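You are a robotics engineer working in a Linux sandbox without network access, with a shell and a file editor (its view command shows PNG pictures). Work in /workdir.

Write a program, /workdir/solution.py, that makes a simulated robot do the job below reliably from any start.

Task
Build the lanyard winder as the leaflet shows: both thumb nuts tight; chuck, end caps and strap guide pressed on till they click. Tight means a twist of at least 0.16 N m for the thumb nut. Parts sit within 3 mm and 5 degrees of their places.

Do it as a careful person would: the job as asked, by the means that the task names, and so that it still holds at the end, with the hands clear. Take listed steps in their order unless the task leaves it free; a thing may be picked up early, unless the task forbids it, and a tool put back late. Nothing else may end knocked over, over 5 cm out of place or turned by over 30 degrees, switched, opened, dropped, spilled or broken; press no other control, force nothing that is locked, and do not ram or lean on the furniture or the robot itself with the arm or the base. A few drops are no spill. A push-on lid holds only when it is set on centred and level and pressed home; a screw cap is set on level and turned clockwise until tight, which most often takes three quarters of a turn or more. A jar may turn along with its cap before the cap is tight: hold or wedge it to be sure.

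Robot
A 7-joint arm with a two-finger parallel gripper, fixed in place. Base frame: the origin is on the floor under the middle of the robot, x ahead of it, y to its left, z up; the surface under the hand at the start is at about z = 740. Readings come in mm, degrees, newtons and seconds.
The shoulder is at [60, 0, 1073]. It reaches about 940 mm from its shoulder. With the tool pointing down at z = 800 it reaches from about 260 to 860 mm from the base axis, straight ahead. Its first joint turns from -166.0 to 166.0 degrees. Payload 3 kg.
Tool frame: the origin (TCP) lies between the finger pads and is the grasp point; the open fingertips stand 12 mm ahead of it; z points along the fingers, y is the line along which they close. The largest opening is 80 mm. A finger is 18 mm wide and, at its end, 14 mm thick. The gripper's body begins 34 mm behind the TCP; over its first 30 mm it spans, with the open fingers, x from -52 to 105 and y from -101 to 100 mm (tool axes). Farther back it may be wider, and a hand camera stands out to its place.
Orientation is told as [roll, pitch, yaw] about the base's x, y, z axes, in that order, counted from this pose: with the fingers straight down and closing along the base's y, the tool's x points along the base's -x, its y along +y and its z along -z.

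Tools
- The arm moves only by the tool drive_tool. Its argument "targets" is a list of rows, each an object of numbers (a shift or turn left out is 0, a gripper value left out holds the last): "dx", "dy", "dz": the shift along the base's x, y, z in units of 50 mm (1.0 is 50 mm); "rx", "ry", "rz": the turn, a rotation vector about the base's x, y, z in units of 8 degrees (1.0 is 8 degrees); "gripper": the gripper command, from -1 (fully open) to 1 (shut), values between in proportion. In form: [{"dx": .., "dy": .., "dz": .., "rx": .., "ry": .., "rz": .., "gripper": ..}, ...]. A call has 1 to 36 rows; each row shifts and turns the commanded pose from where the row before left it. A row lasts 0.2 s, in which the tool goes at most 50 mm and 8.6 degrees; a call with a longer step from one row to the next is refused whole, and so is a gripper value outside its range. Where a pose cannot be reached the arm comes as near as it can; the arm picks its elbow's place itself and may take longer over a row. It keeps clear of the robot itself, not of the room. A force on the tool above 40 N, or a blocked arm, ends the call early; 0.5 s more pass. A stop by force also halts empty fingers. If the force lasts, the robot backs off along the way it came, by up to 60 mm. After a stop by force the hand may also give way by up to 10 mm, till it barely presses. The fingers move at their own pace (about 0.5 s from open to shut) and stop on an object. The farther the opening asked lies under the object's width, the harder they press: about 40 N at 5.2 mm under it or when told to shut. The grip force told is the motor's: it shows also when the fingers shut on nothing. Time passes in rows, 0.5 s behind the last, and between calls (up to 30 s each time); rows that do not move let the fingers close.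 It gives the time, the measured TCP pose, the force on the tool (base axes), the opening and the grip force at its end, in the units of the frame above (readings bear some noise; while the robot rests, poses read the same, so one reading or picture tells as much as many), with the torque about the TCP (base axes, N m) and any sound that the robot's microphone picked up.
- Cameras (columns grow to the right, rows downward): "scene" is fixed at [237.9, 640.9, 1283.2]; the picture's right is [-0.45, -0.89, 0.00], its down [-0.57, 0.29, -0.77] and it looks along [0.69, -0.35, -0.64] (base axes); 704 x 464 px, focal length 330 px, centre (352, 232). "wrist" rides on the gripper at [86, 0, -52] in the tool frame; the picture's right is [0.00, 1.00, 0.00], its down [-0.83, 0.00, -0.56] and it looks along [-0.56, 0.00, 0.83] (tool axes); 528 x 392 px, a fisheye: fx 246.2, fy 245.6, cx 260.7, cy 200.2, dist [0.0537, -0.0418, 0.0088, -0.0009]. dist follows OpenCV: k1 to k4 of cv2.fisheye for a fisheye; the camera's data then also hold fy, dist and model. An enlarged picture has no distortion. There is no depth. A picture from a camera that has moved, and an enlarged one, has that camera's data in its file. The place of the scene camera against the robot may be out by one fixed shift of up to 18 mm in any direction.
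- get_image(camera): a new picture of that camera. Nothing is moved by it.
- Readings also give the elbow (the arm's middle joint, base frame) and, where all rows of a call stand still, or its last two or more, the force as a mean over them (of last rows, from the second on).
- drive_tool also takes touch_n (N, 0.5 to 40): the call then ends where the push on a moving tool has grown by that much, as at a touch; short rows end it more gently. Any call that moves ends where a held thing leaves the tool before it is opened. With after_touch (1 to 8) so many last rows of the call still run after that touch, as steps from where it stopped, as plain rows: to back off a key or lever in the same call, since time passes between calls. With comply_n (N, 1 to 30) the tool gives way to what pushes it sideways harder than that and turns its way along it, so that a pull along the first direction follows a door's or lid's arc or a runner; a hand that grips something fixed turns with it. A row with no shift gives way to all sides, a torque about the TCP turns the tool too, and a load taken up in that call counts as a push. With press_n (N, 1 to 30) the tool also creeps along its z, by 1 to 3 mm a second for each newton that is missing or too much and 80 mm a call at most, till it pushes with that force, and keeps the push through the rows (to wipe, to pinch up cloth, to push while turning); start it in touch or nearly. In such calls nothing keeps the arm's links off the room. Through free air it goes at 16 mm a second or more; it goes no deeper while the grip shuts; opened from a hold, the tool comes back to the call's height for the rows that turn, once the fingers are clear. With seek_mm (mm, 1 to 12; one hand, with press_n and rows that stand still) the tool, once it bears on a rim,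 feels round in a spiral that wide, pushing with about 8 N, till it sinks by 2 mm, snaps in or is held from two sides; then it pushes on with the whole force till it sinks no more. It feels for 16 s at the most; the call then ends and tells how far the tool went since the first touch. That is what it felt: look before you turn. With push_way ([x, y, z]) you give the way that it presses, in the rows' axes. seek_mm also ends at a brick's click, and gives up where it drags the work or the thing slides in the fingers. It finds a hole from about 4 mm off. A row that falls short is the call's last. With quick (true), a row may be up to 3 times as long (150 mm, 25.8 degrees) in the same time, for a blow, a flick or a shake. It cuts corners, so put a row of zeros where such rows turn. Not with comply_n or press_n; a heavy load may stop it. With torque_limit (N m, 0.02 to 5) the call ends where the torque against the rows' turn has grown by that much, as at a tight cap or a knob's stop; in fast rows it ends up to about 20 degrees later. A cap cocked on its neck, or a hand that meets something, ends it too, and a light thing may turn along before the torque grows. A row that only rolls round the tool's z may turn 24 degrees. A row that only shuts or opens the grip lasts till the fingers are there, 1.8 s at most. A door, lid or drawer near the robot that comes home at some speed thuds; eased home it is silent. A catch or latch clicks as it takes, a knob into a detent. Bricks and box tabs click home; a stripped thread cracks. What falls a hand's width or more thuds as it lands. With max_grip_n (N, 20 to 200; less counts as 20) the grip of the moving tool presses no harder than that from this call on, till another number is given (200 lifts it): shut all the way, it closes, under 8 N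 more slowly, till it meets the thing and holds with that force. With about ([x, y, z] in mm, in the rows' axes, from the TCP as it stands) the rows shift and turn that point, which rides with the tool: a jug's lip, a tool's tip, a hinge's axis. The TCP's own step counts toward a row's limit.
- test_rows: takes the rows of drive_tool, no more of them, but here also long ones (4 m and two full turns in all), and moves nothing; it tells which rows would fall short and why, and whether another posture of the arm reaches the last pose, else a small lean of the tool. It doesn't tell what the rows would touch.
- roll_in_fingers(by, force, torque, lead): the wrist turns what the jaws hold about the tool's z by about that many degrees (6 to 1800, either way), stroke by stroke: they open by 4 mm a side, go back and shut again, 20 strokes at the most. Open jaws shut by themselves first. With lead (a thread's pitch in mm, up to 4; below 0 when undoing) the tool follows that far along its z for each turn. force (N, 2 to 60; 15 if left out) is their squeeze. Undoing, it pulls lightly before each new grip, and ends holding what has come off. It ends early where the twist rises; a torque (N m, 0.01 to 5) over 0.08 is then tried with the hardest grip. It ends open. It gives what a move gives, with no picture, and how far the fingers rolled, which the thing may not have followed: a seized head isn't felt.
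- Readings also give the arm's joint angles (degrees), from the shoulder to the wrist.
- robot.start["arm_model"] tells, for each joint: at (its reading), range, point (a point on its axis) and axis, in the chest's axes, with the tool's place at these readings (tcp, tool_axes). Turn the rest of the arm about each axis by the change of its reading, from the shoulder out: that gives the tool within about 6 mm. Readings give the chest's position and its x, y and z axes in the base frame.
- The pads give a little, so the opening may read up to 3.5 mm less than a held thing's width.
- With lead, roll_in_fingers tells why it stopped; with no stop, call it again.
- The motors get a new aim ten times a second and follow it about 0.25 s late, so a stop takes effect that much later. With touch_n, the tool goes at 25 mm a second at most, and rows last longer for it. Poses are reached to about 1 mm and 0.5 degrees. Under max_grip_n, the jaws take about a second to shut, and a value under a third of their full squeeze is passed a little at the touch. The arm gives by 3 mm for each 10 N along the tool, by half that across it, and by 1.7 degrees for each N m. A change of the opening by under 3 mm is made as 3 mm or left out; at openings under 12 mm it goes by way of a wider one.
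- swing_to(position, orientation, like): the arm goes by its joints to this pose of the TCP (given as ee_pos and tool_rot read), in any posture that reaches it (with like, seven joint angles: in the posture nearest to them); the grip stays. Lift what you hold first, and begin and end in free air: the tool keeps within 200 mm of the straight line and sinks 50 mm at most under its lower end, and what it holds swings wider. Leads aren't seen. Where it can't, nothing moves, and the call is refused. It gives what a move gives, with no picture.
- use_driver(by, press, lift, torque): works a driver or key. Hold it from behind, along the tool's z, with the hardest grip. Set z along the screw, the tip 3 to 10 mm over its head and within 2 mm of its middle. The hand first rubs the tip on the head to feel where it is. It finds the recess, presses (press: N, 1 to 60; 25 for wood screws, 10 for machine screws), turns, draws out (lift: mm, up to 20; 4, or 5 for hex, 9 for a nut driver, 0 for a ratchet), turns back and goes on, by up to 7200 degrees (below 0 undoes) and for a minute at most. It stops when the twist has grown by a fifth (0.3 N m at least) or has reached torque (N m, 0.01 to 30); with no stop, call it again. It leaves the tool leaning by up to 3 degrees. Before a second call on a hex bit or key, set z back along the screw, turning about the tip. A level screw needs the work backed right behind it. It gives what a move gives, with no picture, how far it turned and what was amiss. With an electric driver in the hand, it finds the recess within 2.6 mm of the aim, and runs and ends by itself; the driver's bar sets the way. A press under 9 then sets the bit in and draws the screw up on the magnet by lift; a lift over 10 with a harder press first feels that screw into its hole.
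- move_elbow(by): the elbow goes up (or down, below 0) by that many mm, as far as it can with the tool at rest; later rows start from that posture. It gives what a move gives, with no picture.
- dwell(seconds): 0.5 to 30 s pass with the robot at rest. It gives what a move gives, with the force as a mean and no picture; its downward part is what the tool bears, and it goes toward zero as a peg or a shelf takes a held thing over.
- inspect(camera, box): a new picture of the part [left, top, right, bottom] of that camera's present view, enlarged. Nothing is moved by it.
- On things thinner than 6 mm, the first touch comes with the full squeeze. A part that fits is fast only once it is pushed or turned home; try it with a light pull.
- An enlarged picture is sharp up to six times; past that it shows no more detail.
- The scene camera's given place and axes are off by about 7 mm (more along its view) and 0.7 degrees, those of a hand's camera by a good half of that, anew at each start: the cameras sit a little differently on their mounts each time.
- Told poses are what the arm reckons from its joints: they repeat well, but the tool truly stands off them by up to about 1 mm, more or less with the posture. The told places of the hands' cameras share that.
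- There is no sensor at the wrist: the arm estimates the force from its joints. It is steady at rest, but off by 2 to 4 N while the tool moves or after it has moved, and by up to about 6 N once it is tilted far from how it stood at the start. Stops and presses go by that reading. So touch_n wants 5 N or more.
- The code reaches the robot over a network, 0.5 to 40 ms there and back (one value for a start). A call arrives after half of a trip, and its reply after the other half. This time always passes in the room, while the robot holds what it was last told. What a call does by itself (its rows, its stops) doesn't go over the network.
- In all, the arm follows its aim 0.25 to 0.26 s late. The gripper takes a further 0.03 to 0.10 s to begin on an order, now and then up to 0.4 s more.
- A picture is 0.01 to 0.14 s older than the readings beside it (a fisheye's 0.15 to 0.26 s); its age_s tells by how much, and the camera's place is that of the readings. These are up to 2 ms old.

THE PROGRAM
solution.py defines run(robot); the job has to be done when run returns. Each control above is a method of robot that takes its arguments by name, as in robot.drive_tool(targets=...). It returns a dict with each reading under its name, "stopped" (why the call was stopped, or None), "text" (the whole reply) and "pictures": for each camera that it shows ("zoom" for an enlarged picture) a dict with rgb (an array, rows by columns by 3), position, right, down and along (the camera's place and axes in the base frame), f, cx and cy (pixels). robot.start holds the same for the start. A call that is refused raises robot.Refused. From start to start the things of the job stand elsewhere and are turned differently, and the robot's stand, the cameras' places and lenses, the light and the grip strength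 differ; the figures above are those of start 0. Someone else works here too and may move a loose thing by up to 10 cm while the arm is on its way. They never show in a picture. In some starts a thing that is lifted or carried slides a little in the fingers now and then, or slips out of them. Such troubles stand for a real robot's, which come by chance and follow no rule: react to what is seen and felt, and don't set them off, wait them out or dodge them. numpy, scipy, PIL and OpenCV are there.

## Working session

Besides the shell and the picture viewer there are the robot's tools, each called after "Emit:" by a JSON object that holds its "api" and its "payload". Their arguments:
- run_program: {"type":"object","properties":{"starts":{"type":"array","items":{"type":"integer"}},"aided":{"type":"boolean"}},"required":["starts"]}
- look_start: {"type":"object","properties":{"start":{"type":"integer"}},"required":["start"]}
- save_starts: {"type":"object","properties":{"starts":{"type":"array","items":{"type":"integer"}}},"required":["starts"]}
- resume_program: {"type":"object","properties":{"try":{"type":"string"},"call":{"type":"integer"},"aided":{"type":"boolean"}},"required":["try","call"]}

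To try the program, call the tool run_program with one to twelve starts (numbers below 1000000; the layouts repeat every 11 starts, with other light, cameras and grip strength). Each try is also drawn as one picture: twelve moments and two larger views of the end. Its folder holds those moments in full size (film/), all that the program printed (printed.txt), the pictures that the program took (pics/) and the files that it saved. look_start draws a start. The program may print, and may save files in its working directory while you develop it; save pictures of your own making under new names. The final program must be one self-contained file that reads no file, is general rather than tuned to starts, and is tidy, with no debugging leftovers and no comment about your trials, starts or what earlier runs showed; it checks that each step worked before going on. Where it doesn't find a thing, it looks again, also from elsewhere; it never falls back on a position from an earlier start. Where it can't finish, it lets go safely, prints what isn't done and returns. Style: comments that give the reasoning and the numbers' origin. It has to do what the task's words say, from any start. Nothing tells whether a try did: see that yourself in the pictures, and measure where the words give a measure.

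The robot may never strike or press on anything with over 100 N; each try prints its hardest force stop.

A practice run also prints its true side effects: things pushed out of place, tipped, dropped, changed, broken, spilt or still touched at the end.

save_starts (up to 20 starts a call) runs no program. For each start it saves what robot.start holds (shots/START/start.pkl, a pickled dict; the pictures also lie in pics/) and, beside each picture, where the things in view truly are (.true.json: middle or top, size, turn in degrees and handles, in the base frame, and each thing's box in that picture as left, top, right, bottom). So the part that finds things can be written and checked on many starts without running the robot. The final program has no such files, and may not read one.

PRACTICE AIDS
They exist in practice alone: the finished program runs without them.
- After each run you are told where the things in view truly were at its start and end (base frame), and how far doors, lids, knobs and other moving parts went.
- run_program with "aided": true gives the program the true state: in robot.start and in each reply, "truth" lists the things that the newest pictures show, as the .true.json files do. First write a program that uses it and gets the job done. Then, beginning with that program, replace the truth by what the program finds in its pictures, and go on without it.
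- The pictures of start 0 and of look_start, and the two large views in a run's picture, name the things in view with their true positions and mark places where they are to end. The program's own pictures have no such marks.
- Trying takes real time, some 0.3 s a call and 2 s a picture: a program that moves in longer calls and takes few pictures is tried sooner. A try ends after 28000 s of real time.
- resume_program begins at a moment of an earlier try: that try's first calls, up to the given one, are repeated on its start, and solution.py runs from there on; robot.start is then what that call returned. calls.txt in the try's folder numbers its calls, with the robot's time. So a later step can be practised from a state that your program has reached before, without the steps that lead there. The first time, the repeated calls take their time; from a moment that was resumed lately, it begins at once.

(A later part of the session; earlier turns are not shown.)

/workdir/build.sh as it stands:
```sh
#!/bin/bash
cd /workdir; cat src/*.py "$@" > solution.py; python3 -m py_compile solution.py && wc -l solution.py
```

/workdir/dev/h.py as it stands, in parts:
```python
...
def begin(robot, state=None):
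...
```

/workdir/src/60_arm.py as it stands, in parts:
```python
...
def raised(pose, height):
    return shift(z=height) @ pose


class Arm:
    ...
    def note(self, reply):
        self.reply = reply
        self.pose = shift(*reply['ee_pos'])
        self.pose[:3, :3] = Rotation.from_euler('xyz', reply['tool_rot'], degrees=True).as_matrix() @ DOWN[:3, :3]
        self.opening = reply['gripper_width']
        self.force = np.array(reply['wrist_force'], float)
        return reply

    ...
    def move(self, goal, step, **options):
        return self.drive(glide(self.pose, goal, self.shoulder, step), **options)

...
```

View /workdir/runs/009_start11/film.png

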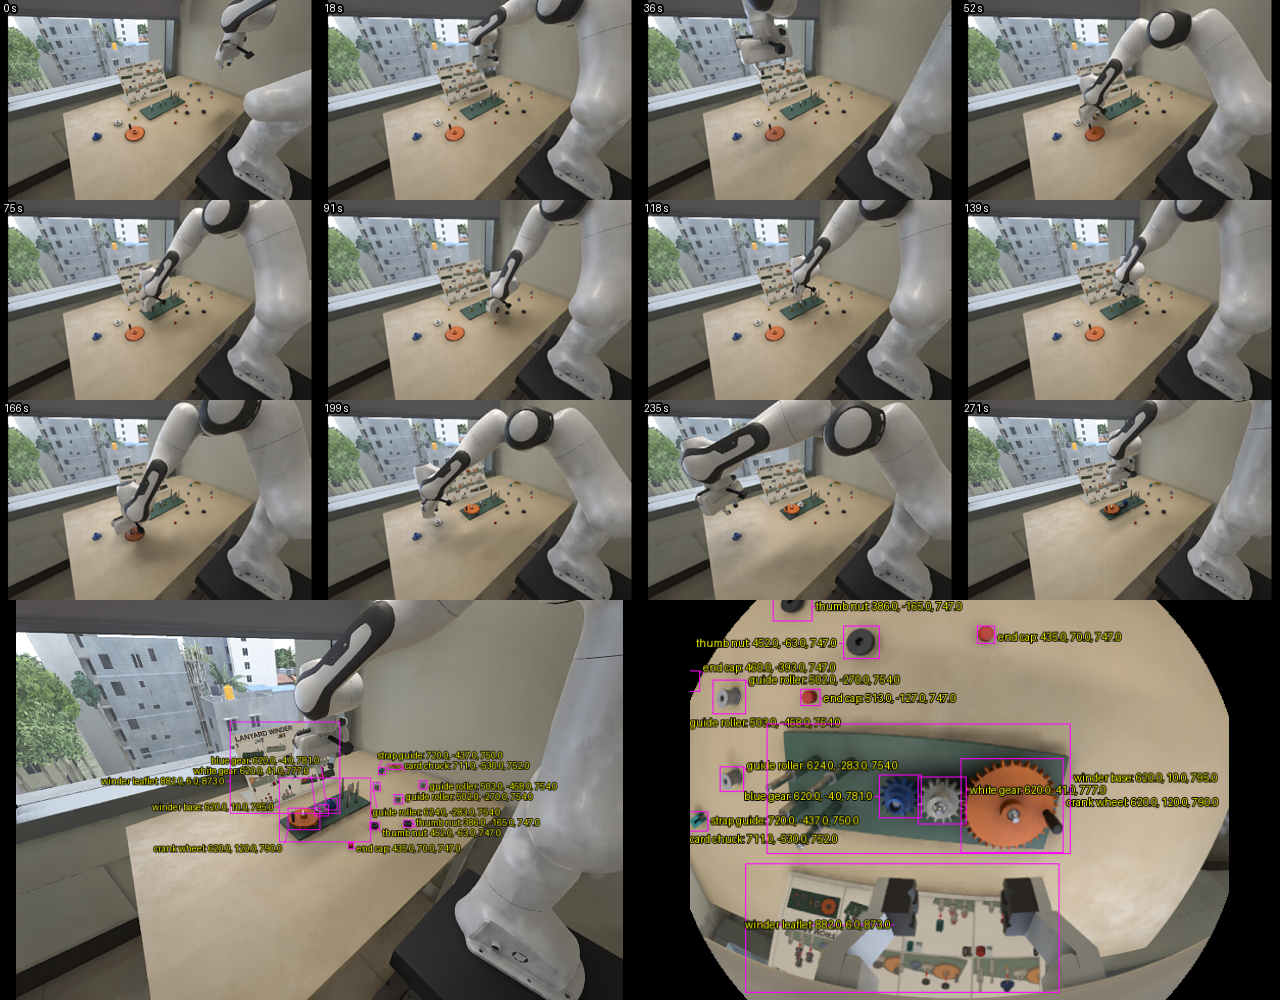

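```bash
cd /workdir/runs/009_start11 && sed -i 's/joints allow a turn[^|]*//; s/mean force: [^|]*//' log.txt && sed -n '/===== crank wheel on gear post 1/,$p' log.txt | grep -v inspect | sed "s/drive_tool {'targets': /d/; s/'touch_n': /t/; s/ j \[.*\]//" | cut -c1-170
```

```text
===== crank wheel on gear post 1
  #124 d1} t150.2 [619.6, -3.8, 833.6] [-0.1, 0.0, -70.3] F [-0.1, 0.5, -0.3] T [-0.01, 0.22, 0.01] w 30.1 0.1  
  #125 d15} t153.7 [485.9, 288.8, 959.0] [0.2, 10.3, 34.2] F [-0.2, 0.3, 0.2] T [0.0, 0.12, -0.07] w 30.1 0.1  
  #126 dwell {'seconds': 0.5} t154.7 [486.2, 288.5, 958.8] [0.3, 10.3, 34.1] F [-0.2, 0.2, 0.0] T [0.03, 0.14, -0.05] w 30.1 0.1  
take_in [('crank wheel', [520.0, 312.0, 764.0], 0, np.float64(1.08))]
pick crank wheel [519.86 311.58 764.35] lean 5 cost 10 
  #128 d1} t156.7 [486.2, 288.5, 958.8] [0.3, 10.3, 34.1] F [-0.3, 0.1, 0.0] T [0.03, 0.13, -0.05] w 40.0 0.0  | 
  #129 d6} t158.6 [519.9, 311.4, 833.6] [0.1, 5.0, -0.7] F [-0.2, 1.0, 0.1] T [-0.22, 0.18, -0.04] w 40.0 0.0  
  #130 d1} t159.5 [520.4, 311.5, 815.9] [-0.3, 4.8, -1.3] F [-0.3, 0.8, 0.4] T [-0.06, 0.13, -0.02] w 40.0 0.0  
  #131 dwell {'seconds': 0.5} t160.5 [520.3, 311.5, 816.0] [-0.2, 4.9, -1.3] F [-0.3, 0.8, 0.7] T [-0.08, 0.13, -0.05] w 40.0 0.1  
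  #133 d2, t10} t161.8 [519.6, 312.0, 812.0] [-0.2, 4.8, -0.8] F [-0.1, -0.3, 0.9] T [0.04, 0.17, -0.01] w 40.0 0.0  
  #134 d9, t10} t164.1 [519.7, 312.2, 768.3] [0.1, 5.3, -0.8] F [-1.0, 0.0, -0.4] T [0.09, 0.2, 0.1] w 40.0 0.1  
  #135 d1, t8} t164.8 [519.4, 312.2, 769.2] [0.1, 5.2, -1.2] F [-0.9, 0.0, -0.3] T [0.05, 0.2, 0.05] w 40.0 0.1  
  #136 d1, t8} t165.6 [519.3, 310.9, 769.0] [0.2, 4.5, -1.2] F [-1.0, -0.4, -0.7] T [0.14, 0.15, 0.08] w 40.0 0.0  
  #137 d1, t8} t166.3 [520.0, 311.8, 768.1] [-0.2, 4.9, -0.7] F [-1.3, -0.6, -0.1] T [0.22, 0.05, 0.05] w 40.0 0.0  
  #138 d1, t8} t167.0 [520.5, 311.5, 769.5] [0.1, 5.2, -1.2] F [-0.7, -0.3, -0.6] T [0.17, 0.12, -0.04] w 40.0 0.1  
  #139 d5, t6.0} t168.5 [519.1, 311.3, 763.2] [-0.2, 5.0, -0.9] F [-1.1, 0.0, -0.8] T [0.06, 0.08, -0.04] w 40.0 0.0  
  #140 d1} t169.5 [519.0, 311.4, 763.7] [0.0, 5.0, -0.9] F [-1.3, 0.1, -0.9] T [0.1, 0.04, -0.05] w 25.4 34.0  | 
  #141 d9} t171.8 [518.8, 311.4, 825.8] [-0.1, 5.0, -0.9] F [-1.4, 1.1, -2.2] T [-0.18, 0.04, -0.07] w 25.4 33.9  
picked [519.61 311.61 764.41]
== state held3 call 141
  #142 d1} t172.6 [518.6, 311.2, 833.8] [-0.2, 5.0, -0.9] F [-1.1, 1.0, -2.0] T [-0.14, -0.01, -0.04] w 25.4 34.0  
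  #143 d11} t175.3 [620.0, 119.5, 837.5] [0.2, 4.8, 80.1] F [0.1, -0.1, -0.6] T [0.0, 0.15, -0.07] w 25.4 33.8  
  #144 dwell {'seconds': 0.5} t176.4 [619.8, 119.6, 837.7] [0.2, 4.8, 80.0] F [-0.2, 0.0, -1.0] T [-0.01, 0.15, -0.07] w 25.4 34.2  
see_held 0.5915680497020437 shift [ 0.34  0.25 -0.03] turn [-0.02 -0.23 -0.21]
  #146 d4, t8} t177.9 [620.2, 119.6, 828.1] [0.1, 5.6, 80.5] F [0.4, 0.4, -1.1] T [-0.15, 0.17, 0.02] w 25.4 34.5  
  #147 d1, t8} t178.7 [619.5, 119.1, 828.0] [-0.2, 5.1, 80.0] F [0.9, 0.2, -1.5] T [-0.09, 0.28, -0.06] w 25.4 34.6  
  #148 d1, t8} t179.4 [619.5, 119.4, 828.9] [-0.2, 5.1, 80.0] F [0.8, 0.5, -1.5] T [-0.11, 0.29, -0.07] w 25.4 33.5  
  #149 d1, t8} t180.1 [619.5, 119.4, 828.8] [-0.2, 5.2, 80.0] F [0.8, 0.7, -1.5] T [-0.12, 0.29, -0.06] w 25.4 34.0  
  #150 d1, t8} t180.9 [620.3, 120.2, 827.8] [0.3, 5.3, 80.1] F [-0.5, 0.4, -1.7] T [-0.09, 0.04, -0.06] w 25.4 33.6  
lined up crank wheel on gear post 1 uvz [-109.56   -0.39   24.93] tilt 0.0 yaw -0.0
home z 788.3749716277035
== state lined3 call 150
  #151 d35, t7} t188.4 [619.7, 119.3, 788.7] [0.3, 5.3, 80.1] F [-1.6, -0.5, 0.7] T [0.02, 0.15, 0.09] w 25.4 34.1 stopped in row 35: the force on the tool changed by as 
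  #152 d1} t189.3 [620.4, 120.2, 788.7] [0.3, 5.3, 80.1] F [-0.9, 0.1, 1.0] T [0.0, 0.17, 0.08] w 34.4 0.1  | 
  #153 d8} t191.5 [620.6, 119.0, 842.0] [0.3, 5.2, 80.1] F [-0.2, 0.8, -1.0] T [-0.2, 0.11, -0.01] w 34.4 0.1  
== state done3 call 153
===== white gear on gear post 2
  #154 d8} t193.6 [624.5, 334.1, 945.3] [-0.2, 9.9, 30.6] F [-0.2, -0.4, -0.7] T [-0.05, 0.1, 0.1] w 34.4 0.0  
  #155 dwell {'seconds': 0.5} t194.7 [624.2, 334.1, 945.1] [-0.1, 9.9, 30.9] F [0.1, 0.2, -0.8] T [-0.1, 0.14, 0.08] w 34.4 0.1  
take_in [('white gear', [660.0, 355.0, 751.0], 0, np.float64(0.96)), ('blue gear', [630.0, 489.0, 755.0], 0, np.float64(1.06))]
pick white gear [659.97 354.96 751.28] lean 0 cost 6 
  #157 d1} t197.5 [624.2, 334.1, 945.0] [-0.1, 9.9, 30.9] F [0.1, 0.3, -0.7] T [-0.12, 0.12, 0.1] w 40.3 0.0  | 
  #158 d4} t198.9 [660.6, 356.2, 834.8] [-0.1, 0.2, 51.6] F [0.4, 0.2, -0.5] T [-0.03, 0.21, -0.09] w 40.3 0.1  
  #159 move_elbow {'by': 200} t199.9 [660.1, 355.8, 834.5] [-0.1, 0.1, 51.4] F [0.1, -0.5, -0.5] T [0.06, 0.12, -0.06] w 40.3 0.0  out of reach, approached as far as the 
  #160 d2} t200.9 [660.0, 354.8, 789.3] [-0.2, 0.1, 51.5] F [-0.1, 0.2, 0.6] T [-0.03, 0.06, 0.08] w 40.3 0.1  
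  #161 dwell {'seconds': 0.5} t201.9 [659.7, 354.6, 789.3] [-0.2, 0.1, 51.5] F [-0.2, 0.1, 0.4] T [-0.01, 0.05, 0.1] w 40.3 0.1  
  #163 d2, t10} t203.4 [659.6, 354.6, 784.8] [-0.2, 0.1, 51.5] F [-0.8, 0.3, -0.3] T [-0.05, 0.02, 0.19] w 40.3 0.1  
  #164 d4, t10} t204.9 [658.7, 353.8, 767.5] [0.4, -0.3, 51.9] F [-0.7, -0.1, -0.5] T [0.11, 0.09, 0.07] w 40.3 0.2  
  #165 d1, t8} t205.6 [659.9, 354.3, 769.9] [-0.2, 0.1, 51.4] F [0.3, 0.4, -0.8] T [-0.01, 0.16, 0.04] w 40.3 0.0  
  #166 d1, t8} t206.3 [658.7, 353.4, 767.9] [-0.2, 0.2, 51.4] F [0.1, 0.8, -0.4] T [0.03, 0.18, 0.08] w 40.3 0.1  
  #167 d1, t8} t207.1 [658.6, 354.4, 768.0] [0.3, -0.2, 51.8] F [-0.7, 0.6, -0.5] T [-0.02, 0.08, 0.01] w 40.3 0.1  
  #168 d1, t8} t207.8 [660.6, 354.2, 770.0] [-0.2, -0.2, 51.4] F [-0.5, 0.3, -0.9] T [0.02, 0.09, -0.04] w 40.3 0.0  
  #169 d6, t6.0} t209.5 [659.9, 354.0, 762.7] [0.3, 0.3, 51.3] F [-0.4, 0.8, 0.4] T [-0.03, 0.11, 0.08] w 40.3 0.1  
  #170 d1} t210.5 [659.4, 354.3, 762.6] [0.3, 0.3, 51.8] F [0.0, 0.6, 0.2] T [0.01, 0.17, 0.06] w 24.8 34.0  | 
  #171 d6} t212.2 [658.8, 354.1, 798.2] [0.3, 0.3, 51.8] F [-0.2, 0.5, -1.7] T [0.06, 0.11, -0.2] w 24.8 33.9  
picked [659.27 354.04 751.51]
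== state held4 call 171
  #172 d2} t213.2 [658.7, 353.7, 868.6] [0.3, 0.4, 51.8] F [-0.3, 0.5, -0.9] T [-0.05, 0.11, 0.06] w 24.8 34.4  
  #173 d7} t215.3 [620.5, 42.2, 870.0] [0.0, 0.3, 93.0] F [-0.2, 0.4, -1.2] T [0.03, 0.27, 0.1] w 24.8 34.2  
  #174 d2} t216.2 [620.5, 42.3, 836.9] [-0.1, 0.2, 93.6] F [0.2, 0.7, -0.4] T [-0.05, 0.12, 0.01] w 24.8 33.8  
  #175 dwell {'seconds': 0.5} t217.2 [620.3, 42.2, 836.8] [0.0, 0.2, 93.6] F [0.2, 0.6, -0.6] T [-0.04, 0.11, 0.0] w 24.8 34.2  
see_held 0.530129496194399 shift [-0.05  0.23  0.07] turn [-0.01 -0.25  0.44]
  #177 d4, t8} t218.8 [620.3, 42.1, 826.5] [-0.1, 0.2, 93.6] F [-0.5, 0.2, -1.0] T [-0.04, 0.01, 0.0] w 24.8 34.4  
  #178 d1, t8} t219.5 [619.2, 41.3, 827.4] [0.0, -0.4, 94.0] F [-0.6, 0.6, -1.8] T [-0.03, 0.0, -0.09] w 24.8 33.8  
  #179 d1, t8} t220.2 [620.8, 41.5, 827.3] [0.3, 0.1, 94.1] F [-1.1, 0.3, -1.2] T [-0.01, 0.02, -0.05] w 24.8 34.5  
  #180 d1, t8} t221.0 [619.5, 41.5, 827.2] [-0.3, 0.1, 93.7] F [-0.9, 0.1, -0.8] T [0.03, 0.11, -0.12] w 24.8 33.6  
  #181 d1, t8} t221.7 [619.5, 41.9, 826.9] [-0.3, 0.1, 93.7] F [-1.0, 0.3, -0.9] T [0.0, 0.09, -0.11] w 24.8 34.2  
lined up white gear on gear post 2 uvz [-31.24  -0.1   24.69] tilt 0.0 yaw 123.8
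home z 787.0938578585482
== state lined4 call 181
  #182 d35, t7} t225.6 [620.3, 41.0, 810.1] [0.2, -0.2, 93.6] F [-2.7, -2.0, -1.1] T [-0.02, 0.11, -0.13] w 24.8 33.8 stopped in row 17: the force on the tool changed by 
  #183 d1} t226.5 [620.1, 42.3, 810.9] [0.2, -0.2, 93.6] F [-1.1, 0.6, -1.7] T [-0.01, -0.03, -0.11] w 33.8 0.1  | 
  #184 d4} t227.9 [619.7, 42.6, 829.4] [0.2, -0.2, 93.6] F [-0.9, 0.5, -1.0] T [-0.05, -0.05, -0.17] w 33.8 0.0  
== state done4 call 184
===== blue gear on gear post 3
  #185 d1} t228.6 [619.5, 41.9, 833.5] [0.2, -0.2, 93.6] F [-1.3, 0.0, -1.0] T [0.05, -0.09, -0.13] w 33.8 0.0  
  #186 d10} t231.4 [599.0, 462.0, 949.0] [0.2, 10.1, 40.9] F [0.1, -0.3, -0.1] T [0.03, 0.14, -0.14] w 33.8 0.0  
  #187 dwell {'seconds': 0.5} t232.4 [599.0, 462.0, 948.9] [0.2, 10.1, 40.9] F [0.1, -0.2, -0.1] T [0.01, 0.15, -0.14] w 33.8 0.0  
take_in [('blue gear', [629.0, 488.0, 755.0], 0, np.float64(0.89))]
pick blue gear [629.49 488.39 755.27] lean 0 cost 7 
  #189 d1} t234.5 [599.0, 462.0, 948.9] [0.2, 10.1, 40.9] F [0.1, -0.1, 0.0] T [0.0, 0.13, -0.14] w 39.7 0.1  | 
  #190 d5} t236.2 [629.5, 488.8, 834.5] [0.2, 0.2, 69.2] F [0.7, 0.3, 0.0] T [-0.02, 0.18, -0.03] w 39.7 0.0  
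  #191 d1} t237.1 [629.4, 488.3, 796.6] [-0.5, -0.1, 68.6] F [-1.1, -0.6, 0.2] T [0.16, -0.03, 0.02] w 39.7 0.1  
  #192 dwell {'seconds': 0.5} t238.1 [629.5, 488.3, 796.8] [-0.5, -0.2, 68.6] F [-1.1, -0.5, 0.4] T [0.16, -0.01, 0.01] w 39.7 0.0  
  #194 d1, t10} t239.8 [630.1, 487.6, 793.4] [0.1, 0.2, 69.1] F [-1.2, -0.1, 0.9] T [0.09, -0.03, 0.04] w 39.7 0.0  
  #195 d5, t10} t241.3 [628.6, 487.8, 768.1] [0.0, -0.3, 69.1] F [-0.8, -1.4, -0.4] T [0.17, 0.09, 0.1] w 39.7 0.3  
  #196 d1, t8} t242.0 [628.5, 487.8, 768.7] [0.2, 0.2, 69.1] F [-0.7, -1.6, -1.0] T [0.18, 0.09, 0.06] w 39.7 0.2  
  #197 d1, t8} t242.7 [630.5, 487.7, 769.0] [0.2, 0.2, 69.1] F [-1.2, -1.1, -0.2] T [0.14, 0.03, -0.03] w 39.7 0.1  
  #198 d1, t8} t243.5 [628.8, 487.6, 768.2] [0.0, -0.3, 68.6] F [-1.5, -0.5, -0.3] T [0.13, 0.05, 0.02] w 39.7 0.0  
  #199 d1, t8} t244.2 [628.7, 487.7, 768.2] [-0.5, -0.2, 69.1] F [-1.5, -0.1, -0.3] T [0.05, 0.02, -0.03] w 39.7 0.0  
  #200 d4, t6.0} t245.6 [629.7, 487.5, 763.7] [0.1, 0.2, 69.1] F [-1.6, 0.5, 0.5] T [-0.04, 0.06, -0.03] w 39.7 0.1  
  #201 d1} t246.5 [629.8, 487.5, 763.8] [0.1, 0.2, 69.1] F [-1.3, 0.5, 0.9] T [-0.04, 0.07, -0.03] w 25.1 34.3  | 
  #202 d7} t248.4 [630.0, 487.6, 807.8] [0.1, 0.2, 69.1] F [0.4, -0.2, -0.4] T [0.03, 0.16, -0.2] w 25.1 33.4  
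picked [629.27 487.75 755.46]
== state held5 call 202
  #203 d2} t249.5 [629.7, 487.2, 868.2] [0.2, 0.2, 69.1] F [-0.4, 0.3, -1.3] T [0.01, 0.11, -0.1] w 25.1 34.1  
  #204 d19} t253.8 [620.0, -1.4, 870.9] [-0.3, 0.2, -81.3] F [-0.3, 1.6, -1.5] T [-0.25, 0.19, 0.01] w 25.1 33.6  
  #205 d2} t254.8 [620.0, -5.2, 824.2] [0.3, 0.2, -81.3] F [-1.2, 0.1, -0.1] T [0.17, 0.06, 0.03] w 25.1 34.5  
  #206 dwell {'seconds': 0.5} t255.8 [619.8, -4.9, 824.3] [0.2, 0.2, -81.3] F [-1.2, 0.2, -0.3] T [0.16, 0.05, 0.04] w 25.1 34.3  
see_held 0.7252131984551674 shift [-0.93  0.22  0.52] turn [ 0.    0.72 -0.09]
  #208 d3, t8} t257.2 [619.9, -2.4, 815.8] [0.2, 0.2, -81.8] F [-0.8, 0.2, -0.1] T [-0.02, 0.05, 0.08] w 25.1 33.7  
  #209 d1, t8} t257.9 [619.6, -3.2, 816.3] [-0.2, -0.2, -81.3] F [-1.0, 0.4, -0.2] T [-0.05, 0.05, 0.09] w 25.1 33.8  
lined up blue gear on gear post 3 uvz [14.37  0.05 24.97] tilt 0.0 yaw -51.4
home z 789.086479822606
== state lined5 call 209
  #210 d24, t7} t263.3 [619.8, -3.9, 788.8] [-0.2, -0.1, -81.3] F [-1.0, -0.8, 2.3] T [0.06, 0.08, 0.12] w 25.1 33.7  
  #211 d1} t264.2 [619.3, -2.9, 787.3] [0.1, 0.1, -81.6] F [-0.1, -0.6, -1.2] T [0.11, 0.09, 0.19] w 34.1 0.1  | 
  #212 d6} t266.0 [619.4, -3.7, 824.8] [0.1, 0.1, -81.6] F [-0.3, 0.6, -1.9] T [-0.11, 0.02, -0.09] w 34.1 0.0  
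== state done5 call 212
  #213 d1} t266.8 [618.8, -3.7, 834.0] [0.1, 0.1, -81.7] F [-1.1, -0.2, -2.9] T [0.07, -0.07, -0.12] w 34.1 0.1  
  #214 d13} t269.9 [579.6, 56.0, 962.9] [-0.1, 9.9, 6.4] F [0.2, 0.4, -1.4] T [0.06, 0.12, -0.02] w 34.1 0.1  
  #215 dwell {'seconds': 0.5} t270.9 [579.5, 55.9, 962.5] [-0.1, 9.9, 6.2] F [0.1, 0.2, -1.2] T [0.05, 0.09, -0.02] w 34.1 0.0  
take_in []
```

```bash
cd /workdir && cat dev/mont.py; python3 dev/mont.py v/m.png 3 0.9 0 runs/009_start11/o061_line.png runs/009_start11/o120_line.png runs/009_start11/o141_pick.png runs/009_start11/o150_line.png runs/009_start11/o181_line.png runs/009_start11/o209_line.png
```

```text
import sys,cv2,numpy as np
# usage: mont.py out cols scale rot files...
out,cols,sc,rot=sys.argv[1],int(sys.argv[2]),float(sys.argv[3]),int(sys.argv[4])
ims=[cv2.imread(f) for f in sys.argv[5:]]
if rot: ims=[cv2.rotate(i,cv2.ROTATE_180) for i in ims]
ims=[cv2.resize(i,None,fx=sc,fy=sc,interpolation=cv2.INTER_CUBIC if sc>1 else cv2.INTER_AREA) for i in ims]
h=max(i.shape[0] for i in ims);w=max(i.shape[1] for i in ims)
rows=(len(ims)+cols-1)//cols
M=np.zeros((h*rows,w*cols,3),np.uint8)
for k,i in enumerate(ims):
    cv2.putText(i,sys.argv[5+k].split('/')[-1][:-4],(3,12),0,0.45,(255,0,255),1)
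    M[k//cols*h:k//cols*h+i.shape[0],k%cols*w:k%cols*w+i.shape[1]]=i
cv2.imwrite(out,M)
```

View /workdir/v/m.png

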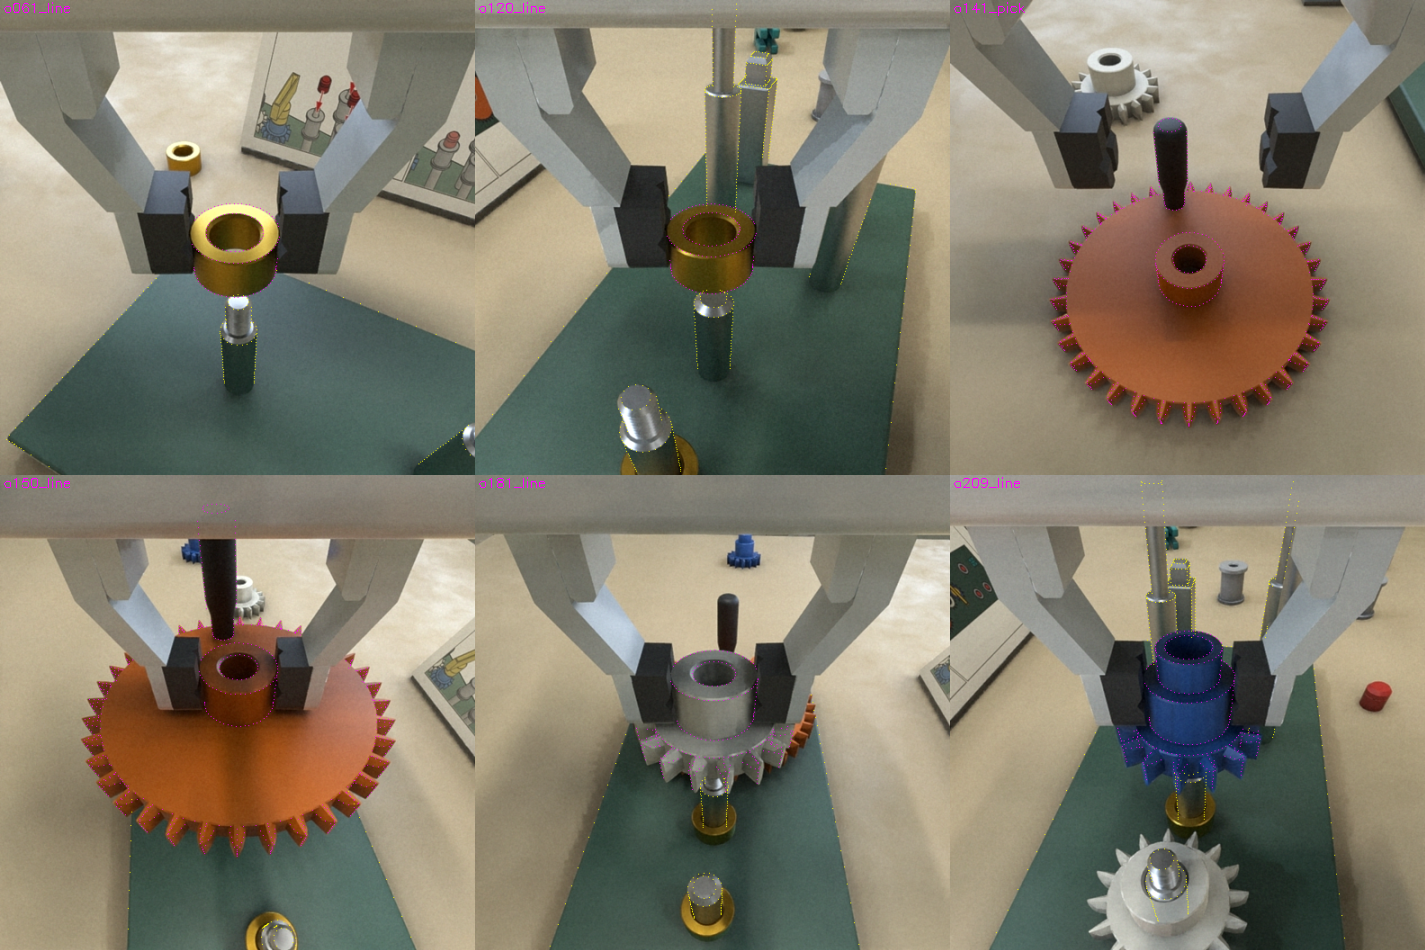

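```bash
cd /workdir && cat > dev/r2.py <<'E'

def run(robot):
    job = begin(robot, '/workdir/runs/009_start11/s_lined0.pkl'); arm = job.arm
    arm.move(raised(arm.pose, 15), 3)
    def rows(n, **k):
        r = SPY.drive_tool(targets=[{a: b / (50 if a[0] == 'd' else 8) / n for a, b in k.items()} or {'dx': 0}] * n); arm.note(r)
        return np.r_[r['ee_pos'], r['tool_rot']]
    p0 = rows(1)
    def seq(name, key, steps):
        global out
        c = 0; out = []
        for s in steps:
            c += s; p = rows(1, **{key: s}) - p0
            out.append('%+.1f:(%.1f %.1f %.1f|%.1f %.1f %.1f)' % (c, *p))
        print(name, ' '.join(out))
    seq('zero', 'dx', [0, 0, 0])
    seq('x', 'dx', [0.3] * 5 + [-0.3] * 10 + [0.3] * 5)
    seq('y', 'dy', [0.3] * 5 + [-0.3] * 10 + [0.3] * 5)
    seq('z', 'dz', [0.3] * 4 + [-0.3] * 8 + [0.3] * 4)
    seq('big', 'dx', [3, -3, -3, 3])
    seq('big', 'dy', [3, -3, -3, 3])
    seq('big', 'dz', [3, -3, -3, 3])
    seq('rx', 'rx', [0.2, 0.2, -0.2, -0.2, -0.2, -0.2, 0.2, 0.2])
E
./build.sh dev/h.py dev/r2.py
```

```text
1612 solution.py
```

Emit:
{"api": "resume_program", "payload": {"try": "runs/009_start11", "call": 61}}

```text
start 11: the program ran to its end; ended at 127 s after 81 calls; force stops 0; side effects: wnd bush is still touched; picture: runs/010_start11/film.png
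truly, at the start (base frame, mm): brass bush middle [638.0, 246.0, 745.0], turned -23.0 degrees; brass bush middle [513.0, -21.0, 745.0], turned -148.0 degrees; brass bush middle [752.0, 237.0, 745.0], turned 12.0 degrees; crank wheel middle [520.0, 312.0, 765.0], turned -171.0 degrees; white gear middle [660.0, 355.0, 752.0], turned 151.0 degrees; blue gear middle [629.0, 488.0, 756.0], turned 36.0 degrees; guide roller middle [503.0, -458.0, 754.0], turned -123.0 degrees; guide roller middle [624.0, -283.0, 754.0], turned 19.0 degrees; guide roller middle [502.0, -270.0, 754.0], turned 95.0 degrees; thumb nut middle [386.0, -165.0, 747.0], turned -88.0 degrees; thumb nut middle [452.0, -63.0, 747.0], turned 31.0 degrees; card chuck middle [711.0, -530.0, 752.0], turned -66.0 degrees; end cap middle [435.0, 70.0, 747.0], turned 94.0 degrees; end cap middle [513.0, -127.0, 747.0], turned -100.0 degrees; end cap middle [460.0, -393.0, 747.0], turned -166.0 degrees; strap guide middle [720.0, -437.0, 750.0], turned 114.0 degrees
truly, at the end (base frame, mm): brass bush middle [620.0, 119.0, 825.0], turned -13.0 degrees; brass bush middle [513.0, -21.0, 745.0], turned -148.0 degrees; brass bush middle [752.0, 237.0, 745.0], turned 12.0 degrees; crank wheel middle [520.0, 312.0, 765.0], turned -171.0 degrees; white gear middle [660.0, 355.0, 752.0], turned 151.0 degrees; blue gear middle [629.0, 488.0, 756.0], turned 36.0 degrees; guide roller middle [503.0, -458.0, 754.0], turned -123.0 degrees; guide roller middle [624.0, -283.0, 754.0], turned 19.0 degrees; guide roller middle [502.0, -270.0, 754.0], turned 95.0 degrees; thumb nut middle [386.0, -165.0, 747.0], turned -88.0 degrees; thumb nut middle [452.0, -63.0, 747.0], turned 31.0 degrees; card chuck middle [711.0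, -530.0, 752.0], turned -66.0 degrees; end cap middle [435.0, 70.0, 747.0], turned 94.0 degrees; strap guide middle [720.0, -437.0, 750.0], turned 114.0 degrees; winder base middle [620.0, 10.0, 795.0], turned -90.0 degrees; winder leaflet middle [882.0, 6.0, 873.0], turned -89.0 degrees
 0.0 0.0|0.0 0.0 0.0)
x +0.3:(0.0 0.0 0.0|0.0 0.0 0.0) +0.6:(0.6 -0.7 0.1|0.0 0.0 0.0) +0.9:(0.6 -0.6 0.2|0.0 0.0 0.0) +1.2:(0.6 -0.6 0.2|0.0 0.0 0.0) +1.5:(0.6 -0.6 0.2|0.0 0.0 0.0) +1.2:(0.6 -0.6 0.2|0.0 0.0 0.0) +0.9:(0.6 -0.6 0.2|0.0 0.0 0.0) +0.6:(0.6 -0.6 0.2|0.0 0.0 0.0) +0.3:(0.6 -0.6 0.2|0.0 0.0 0.0) -0.0:(-0.2 0.2 0.0|0.0 0.0 0.0) -0.3:(-0.1 0.1 -0.1|0.0 0.0 0.0) -0.6:(-0.6 -0.3 0.2|0.0 0.0 0.0) -0.9:(-0.6 -0.2 0.2|0.0 0.0 0.0) -1.2:(-0.6 -0.2 0.2|0.0 0.0 0.0) -1.5:(-1.8 -0.7 0.4|0.0 0.0 0.0) -1.2:(-1.9 -0.7 0.3|0.0 0.0 0.0) -0.9:(-0.9 -0.2 0.4|0.0 0.0 0.0) -0.6:(-0.9 -0.3 0.5|0.0 0.0 0.0) -0.3:(-0.9 -0.3 0.5|0.0 0.0 0.0) -0.0:(0.1 -0.2 0.1|0.0 0.0 0.0)
y +0.3:(0.1 -0.2 0.5|0.0 0.0 0.0) +0.6:(0.1 -0.2 0.4|0.0 0.0 0.0) +0.9:(0.1 -0.2 0.4|0.0 0.0 0.0) +1.2:(-0.2 1.4 0.3|0.0 0.0 0.0) +1.5:(-0.2 1.4 0.2|0.0 0.0 0.0) +1.2:(-0.2 1.4 0.3|0.0 0.0 0.0) +0.9:(-0.2 1.4 0.3|0.0 0.0 0.0) +0.6:(-0.1 0.3 0.1|0.5 0.2 0.1) +0.3:(0.1 0.5 0.2|0.5 0.2 0.1) -0.0:(0.3 -1.0 0.0|0.5 0.2 0.1) -0.3:(0.3 -0.8 0.0|0.5 0.2 0.1) -0.6:(0.3 -0.8 0.0|0.5 0.2 0.1) -0.9:(0.3 -0.8 0.0|0.5 0.2 0.1) -1.2:(-0.5 -1.7 0.2|0.4 0.2 0.1) -1.5:(-0.6 -1.7 0.1|0.5 0.2 0.1) -1.2:(-0.6 -1.7 0.1|0.5 0.2 0.1) -0.9:(-0.6 -1.7 0.1|0.5 0.2 0.1) -0.6:(0.2 -0.7 -0.1|0.5 0.2 0.1) -0.3:(0.2 -0.8 0.0|0.5 0.2 0.1) -0.0:(0.2 -0.8 0.0|0.5 0.2 0.1)
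z +0.3:(0.0 -0.8 1.1|0.5 0.2 0.1) +0.6:(0.0 -0.8 0.9|0.5 0.2 0.1) +0.9:(0.0 -0.8 1.0|0.5 0.2 0.1) +1.2:(0.2 -1.0 2.0|0.5 0.2 0.1) +0.9:(0.2 -1.0 1.9|0.5 0.2 0.1) +0.6:(0.1 -0.5 0.7|0.5 0.2 0.1) +0.3:(0.1 -0.6 0.8|0.5 0.2 0.1) -0.0:(0.1 -0.6 0.8|0.5 0.2 0.1) -0.3:(0.1 -0.6 0.8|0.5 0.2 0.1) -0.6:(0.1 -0.6 -0.5|0.5 0.2 0.1) -0.9:(0.2 -0.7 -0.3|0.5 0.2 0.1) -1.2:(0.2 -0.7 -0.4|0.5 0.2 0.1) -0.9:(0.2 -0.7 -0.4|0.5 0.2 0.1) -0.6:(0.2 -0.7 -0.4|0.5 0.2 0.1) -0.3:(0.2 -0.7 -0.4|0.5 0.2 0.1) -0.0:(0.0 -0.8 1.0|0.5 0.2 0.1)
big +3.0:(2.9 -0.4 0.5|0.5 0.2 0.1) +0.0:(0.3 -0.7 0.6|0.4 0.2 0.1) -3.0:(-3.1 -0.4 0.4|0.4 0.2 0.1) +0.0:(-0.4 -0.1 0.1|0.5 0.2 0.1)
big +3.0:(0.0 2.6 0.1|0.5 0.2 0.1) +0.0:(0.3 -0.6 0.2|0.5 0.2 0.1) -3.0:(-0.1 -3.2 0.3|0.5 0.2 0.1) +0.0:(0.1 -0.4 -0.1|0.5 0.2 0.1)
big +3.0:(0.0 -0.3 3.8|0.5 0.2 0.1) +0.0:(0.0 -0.6 0.5|0.5 0.2 0.1) -3.0:(0.0 -0.4 -2.3|0.5 0.2 0.1) +0.0:(0.1 -0.5 0.6|0.5 0.2 0.1)
rx +0.2:(0.1 -0.5 0.4|0.5 0.2 0.1) +0.4:(0.1 -0.5 0.4|0.5 0.2 0.1) +0.2:(0.1 -0.5 0.4|0.5 0.2 0.1) +0.0:(0.1 -0.5 0.4|0.5 0.2 0.1) -0.2:(0.1 -0.6 0.3|-0.2 0.5 0.0) -0.4:(0.1 -0.3 0.4|-0.2 0.5 0.0) -0.2:(0.1 -0.3 0.4|-0.2 0.5 0.0) +0.0:(0.2 -0.8 0.3|0.2 0.3 0.1)
```

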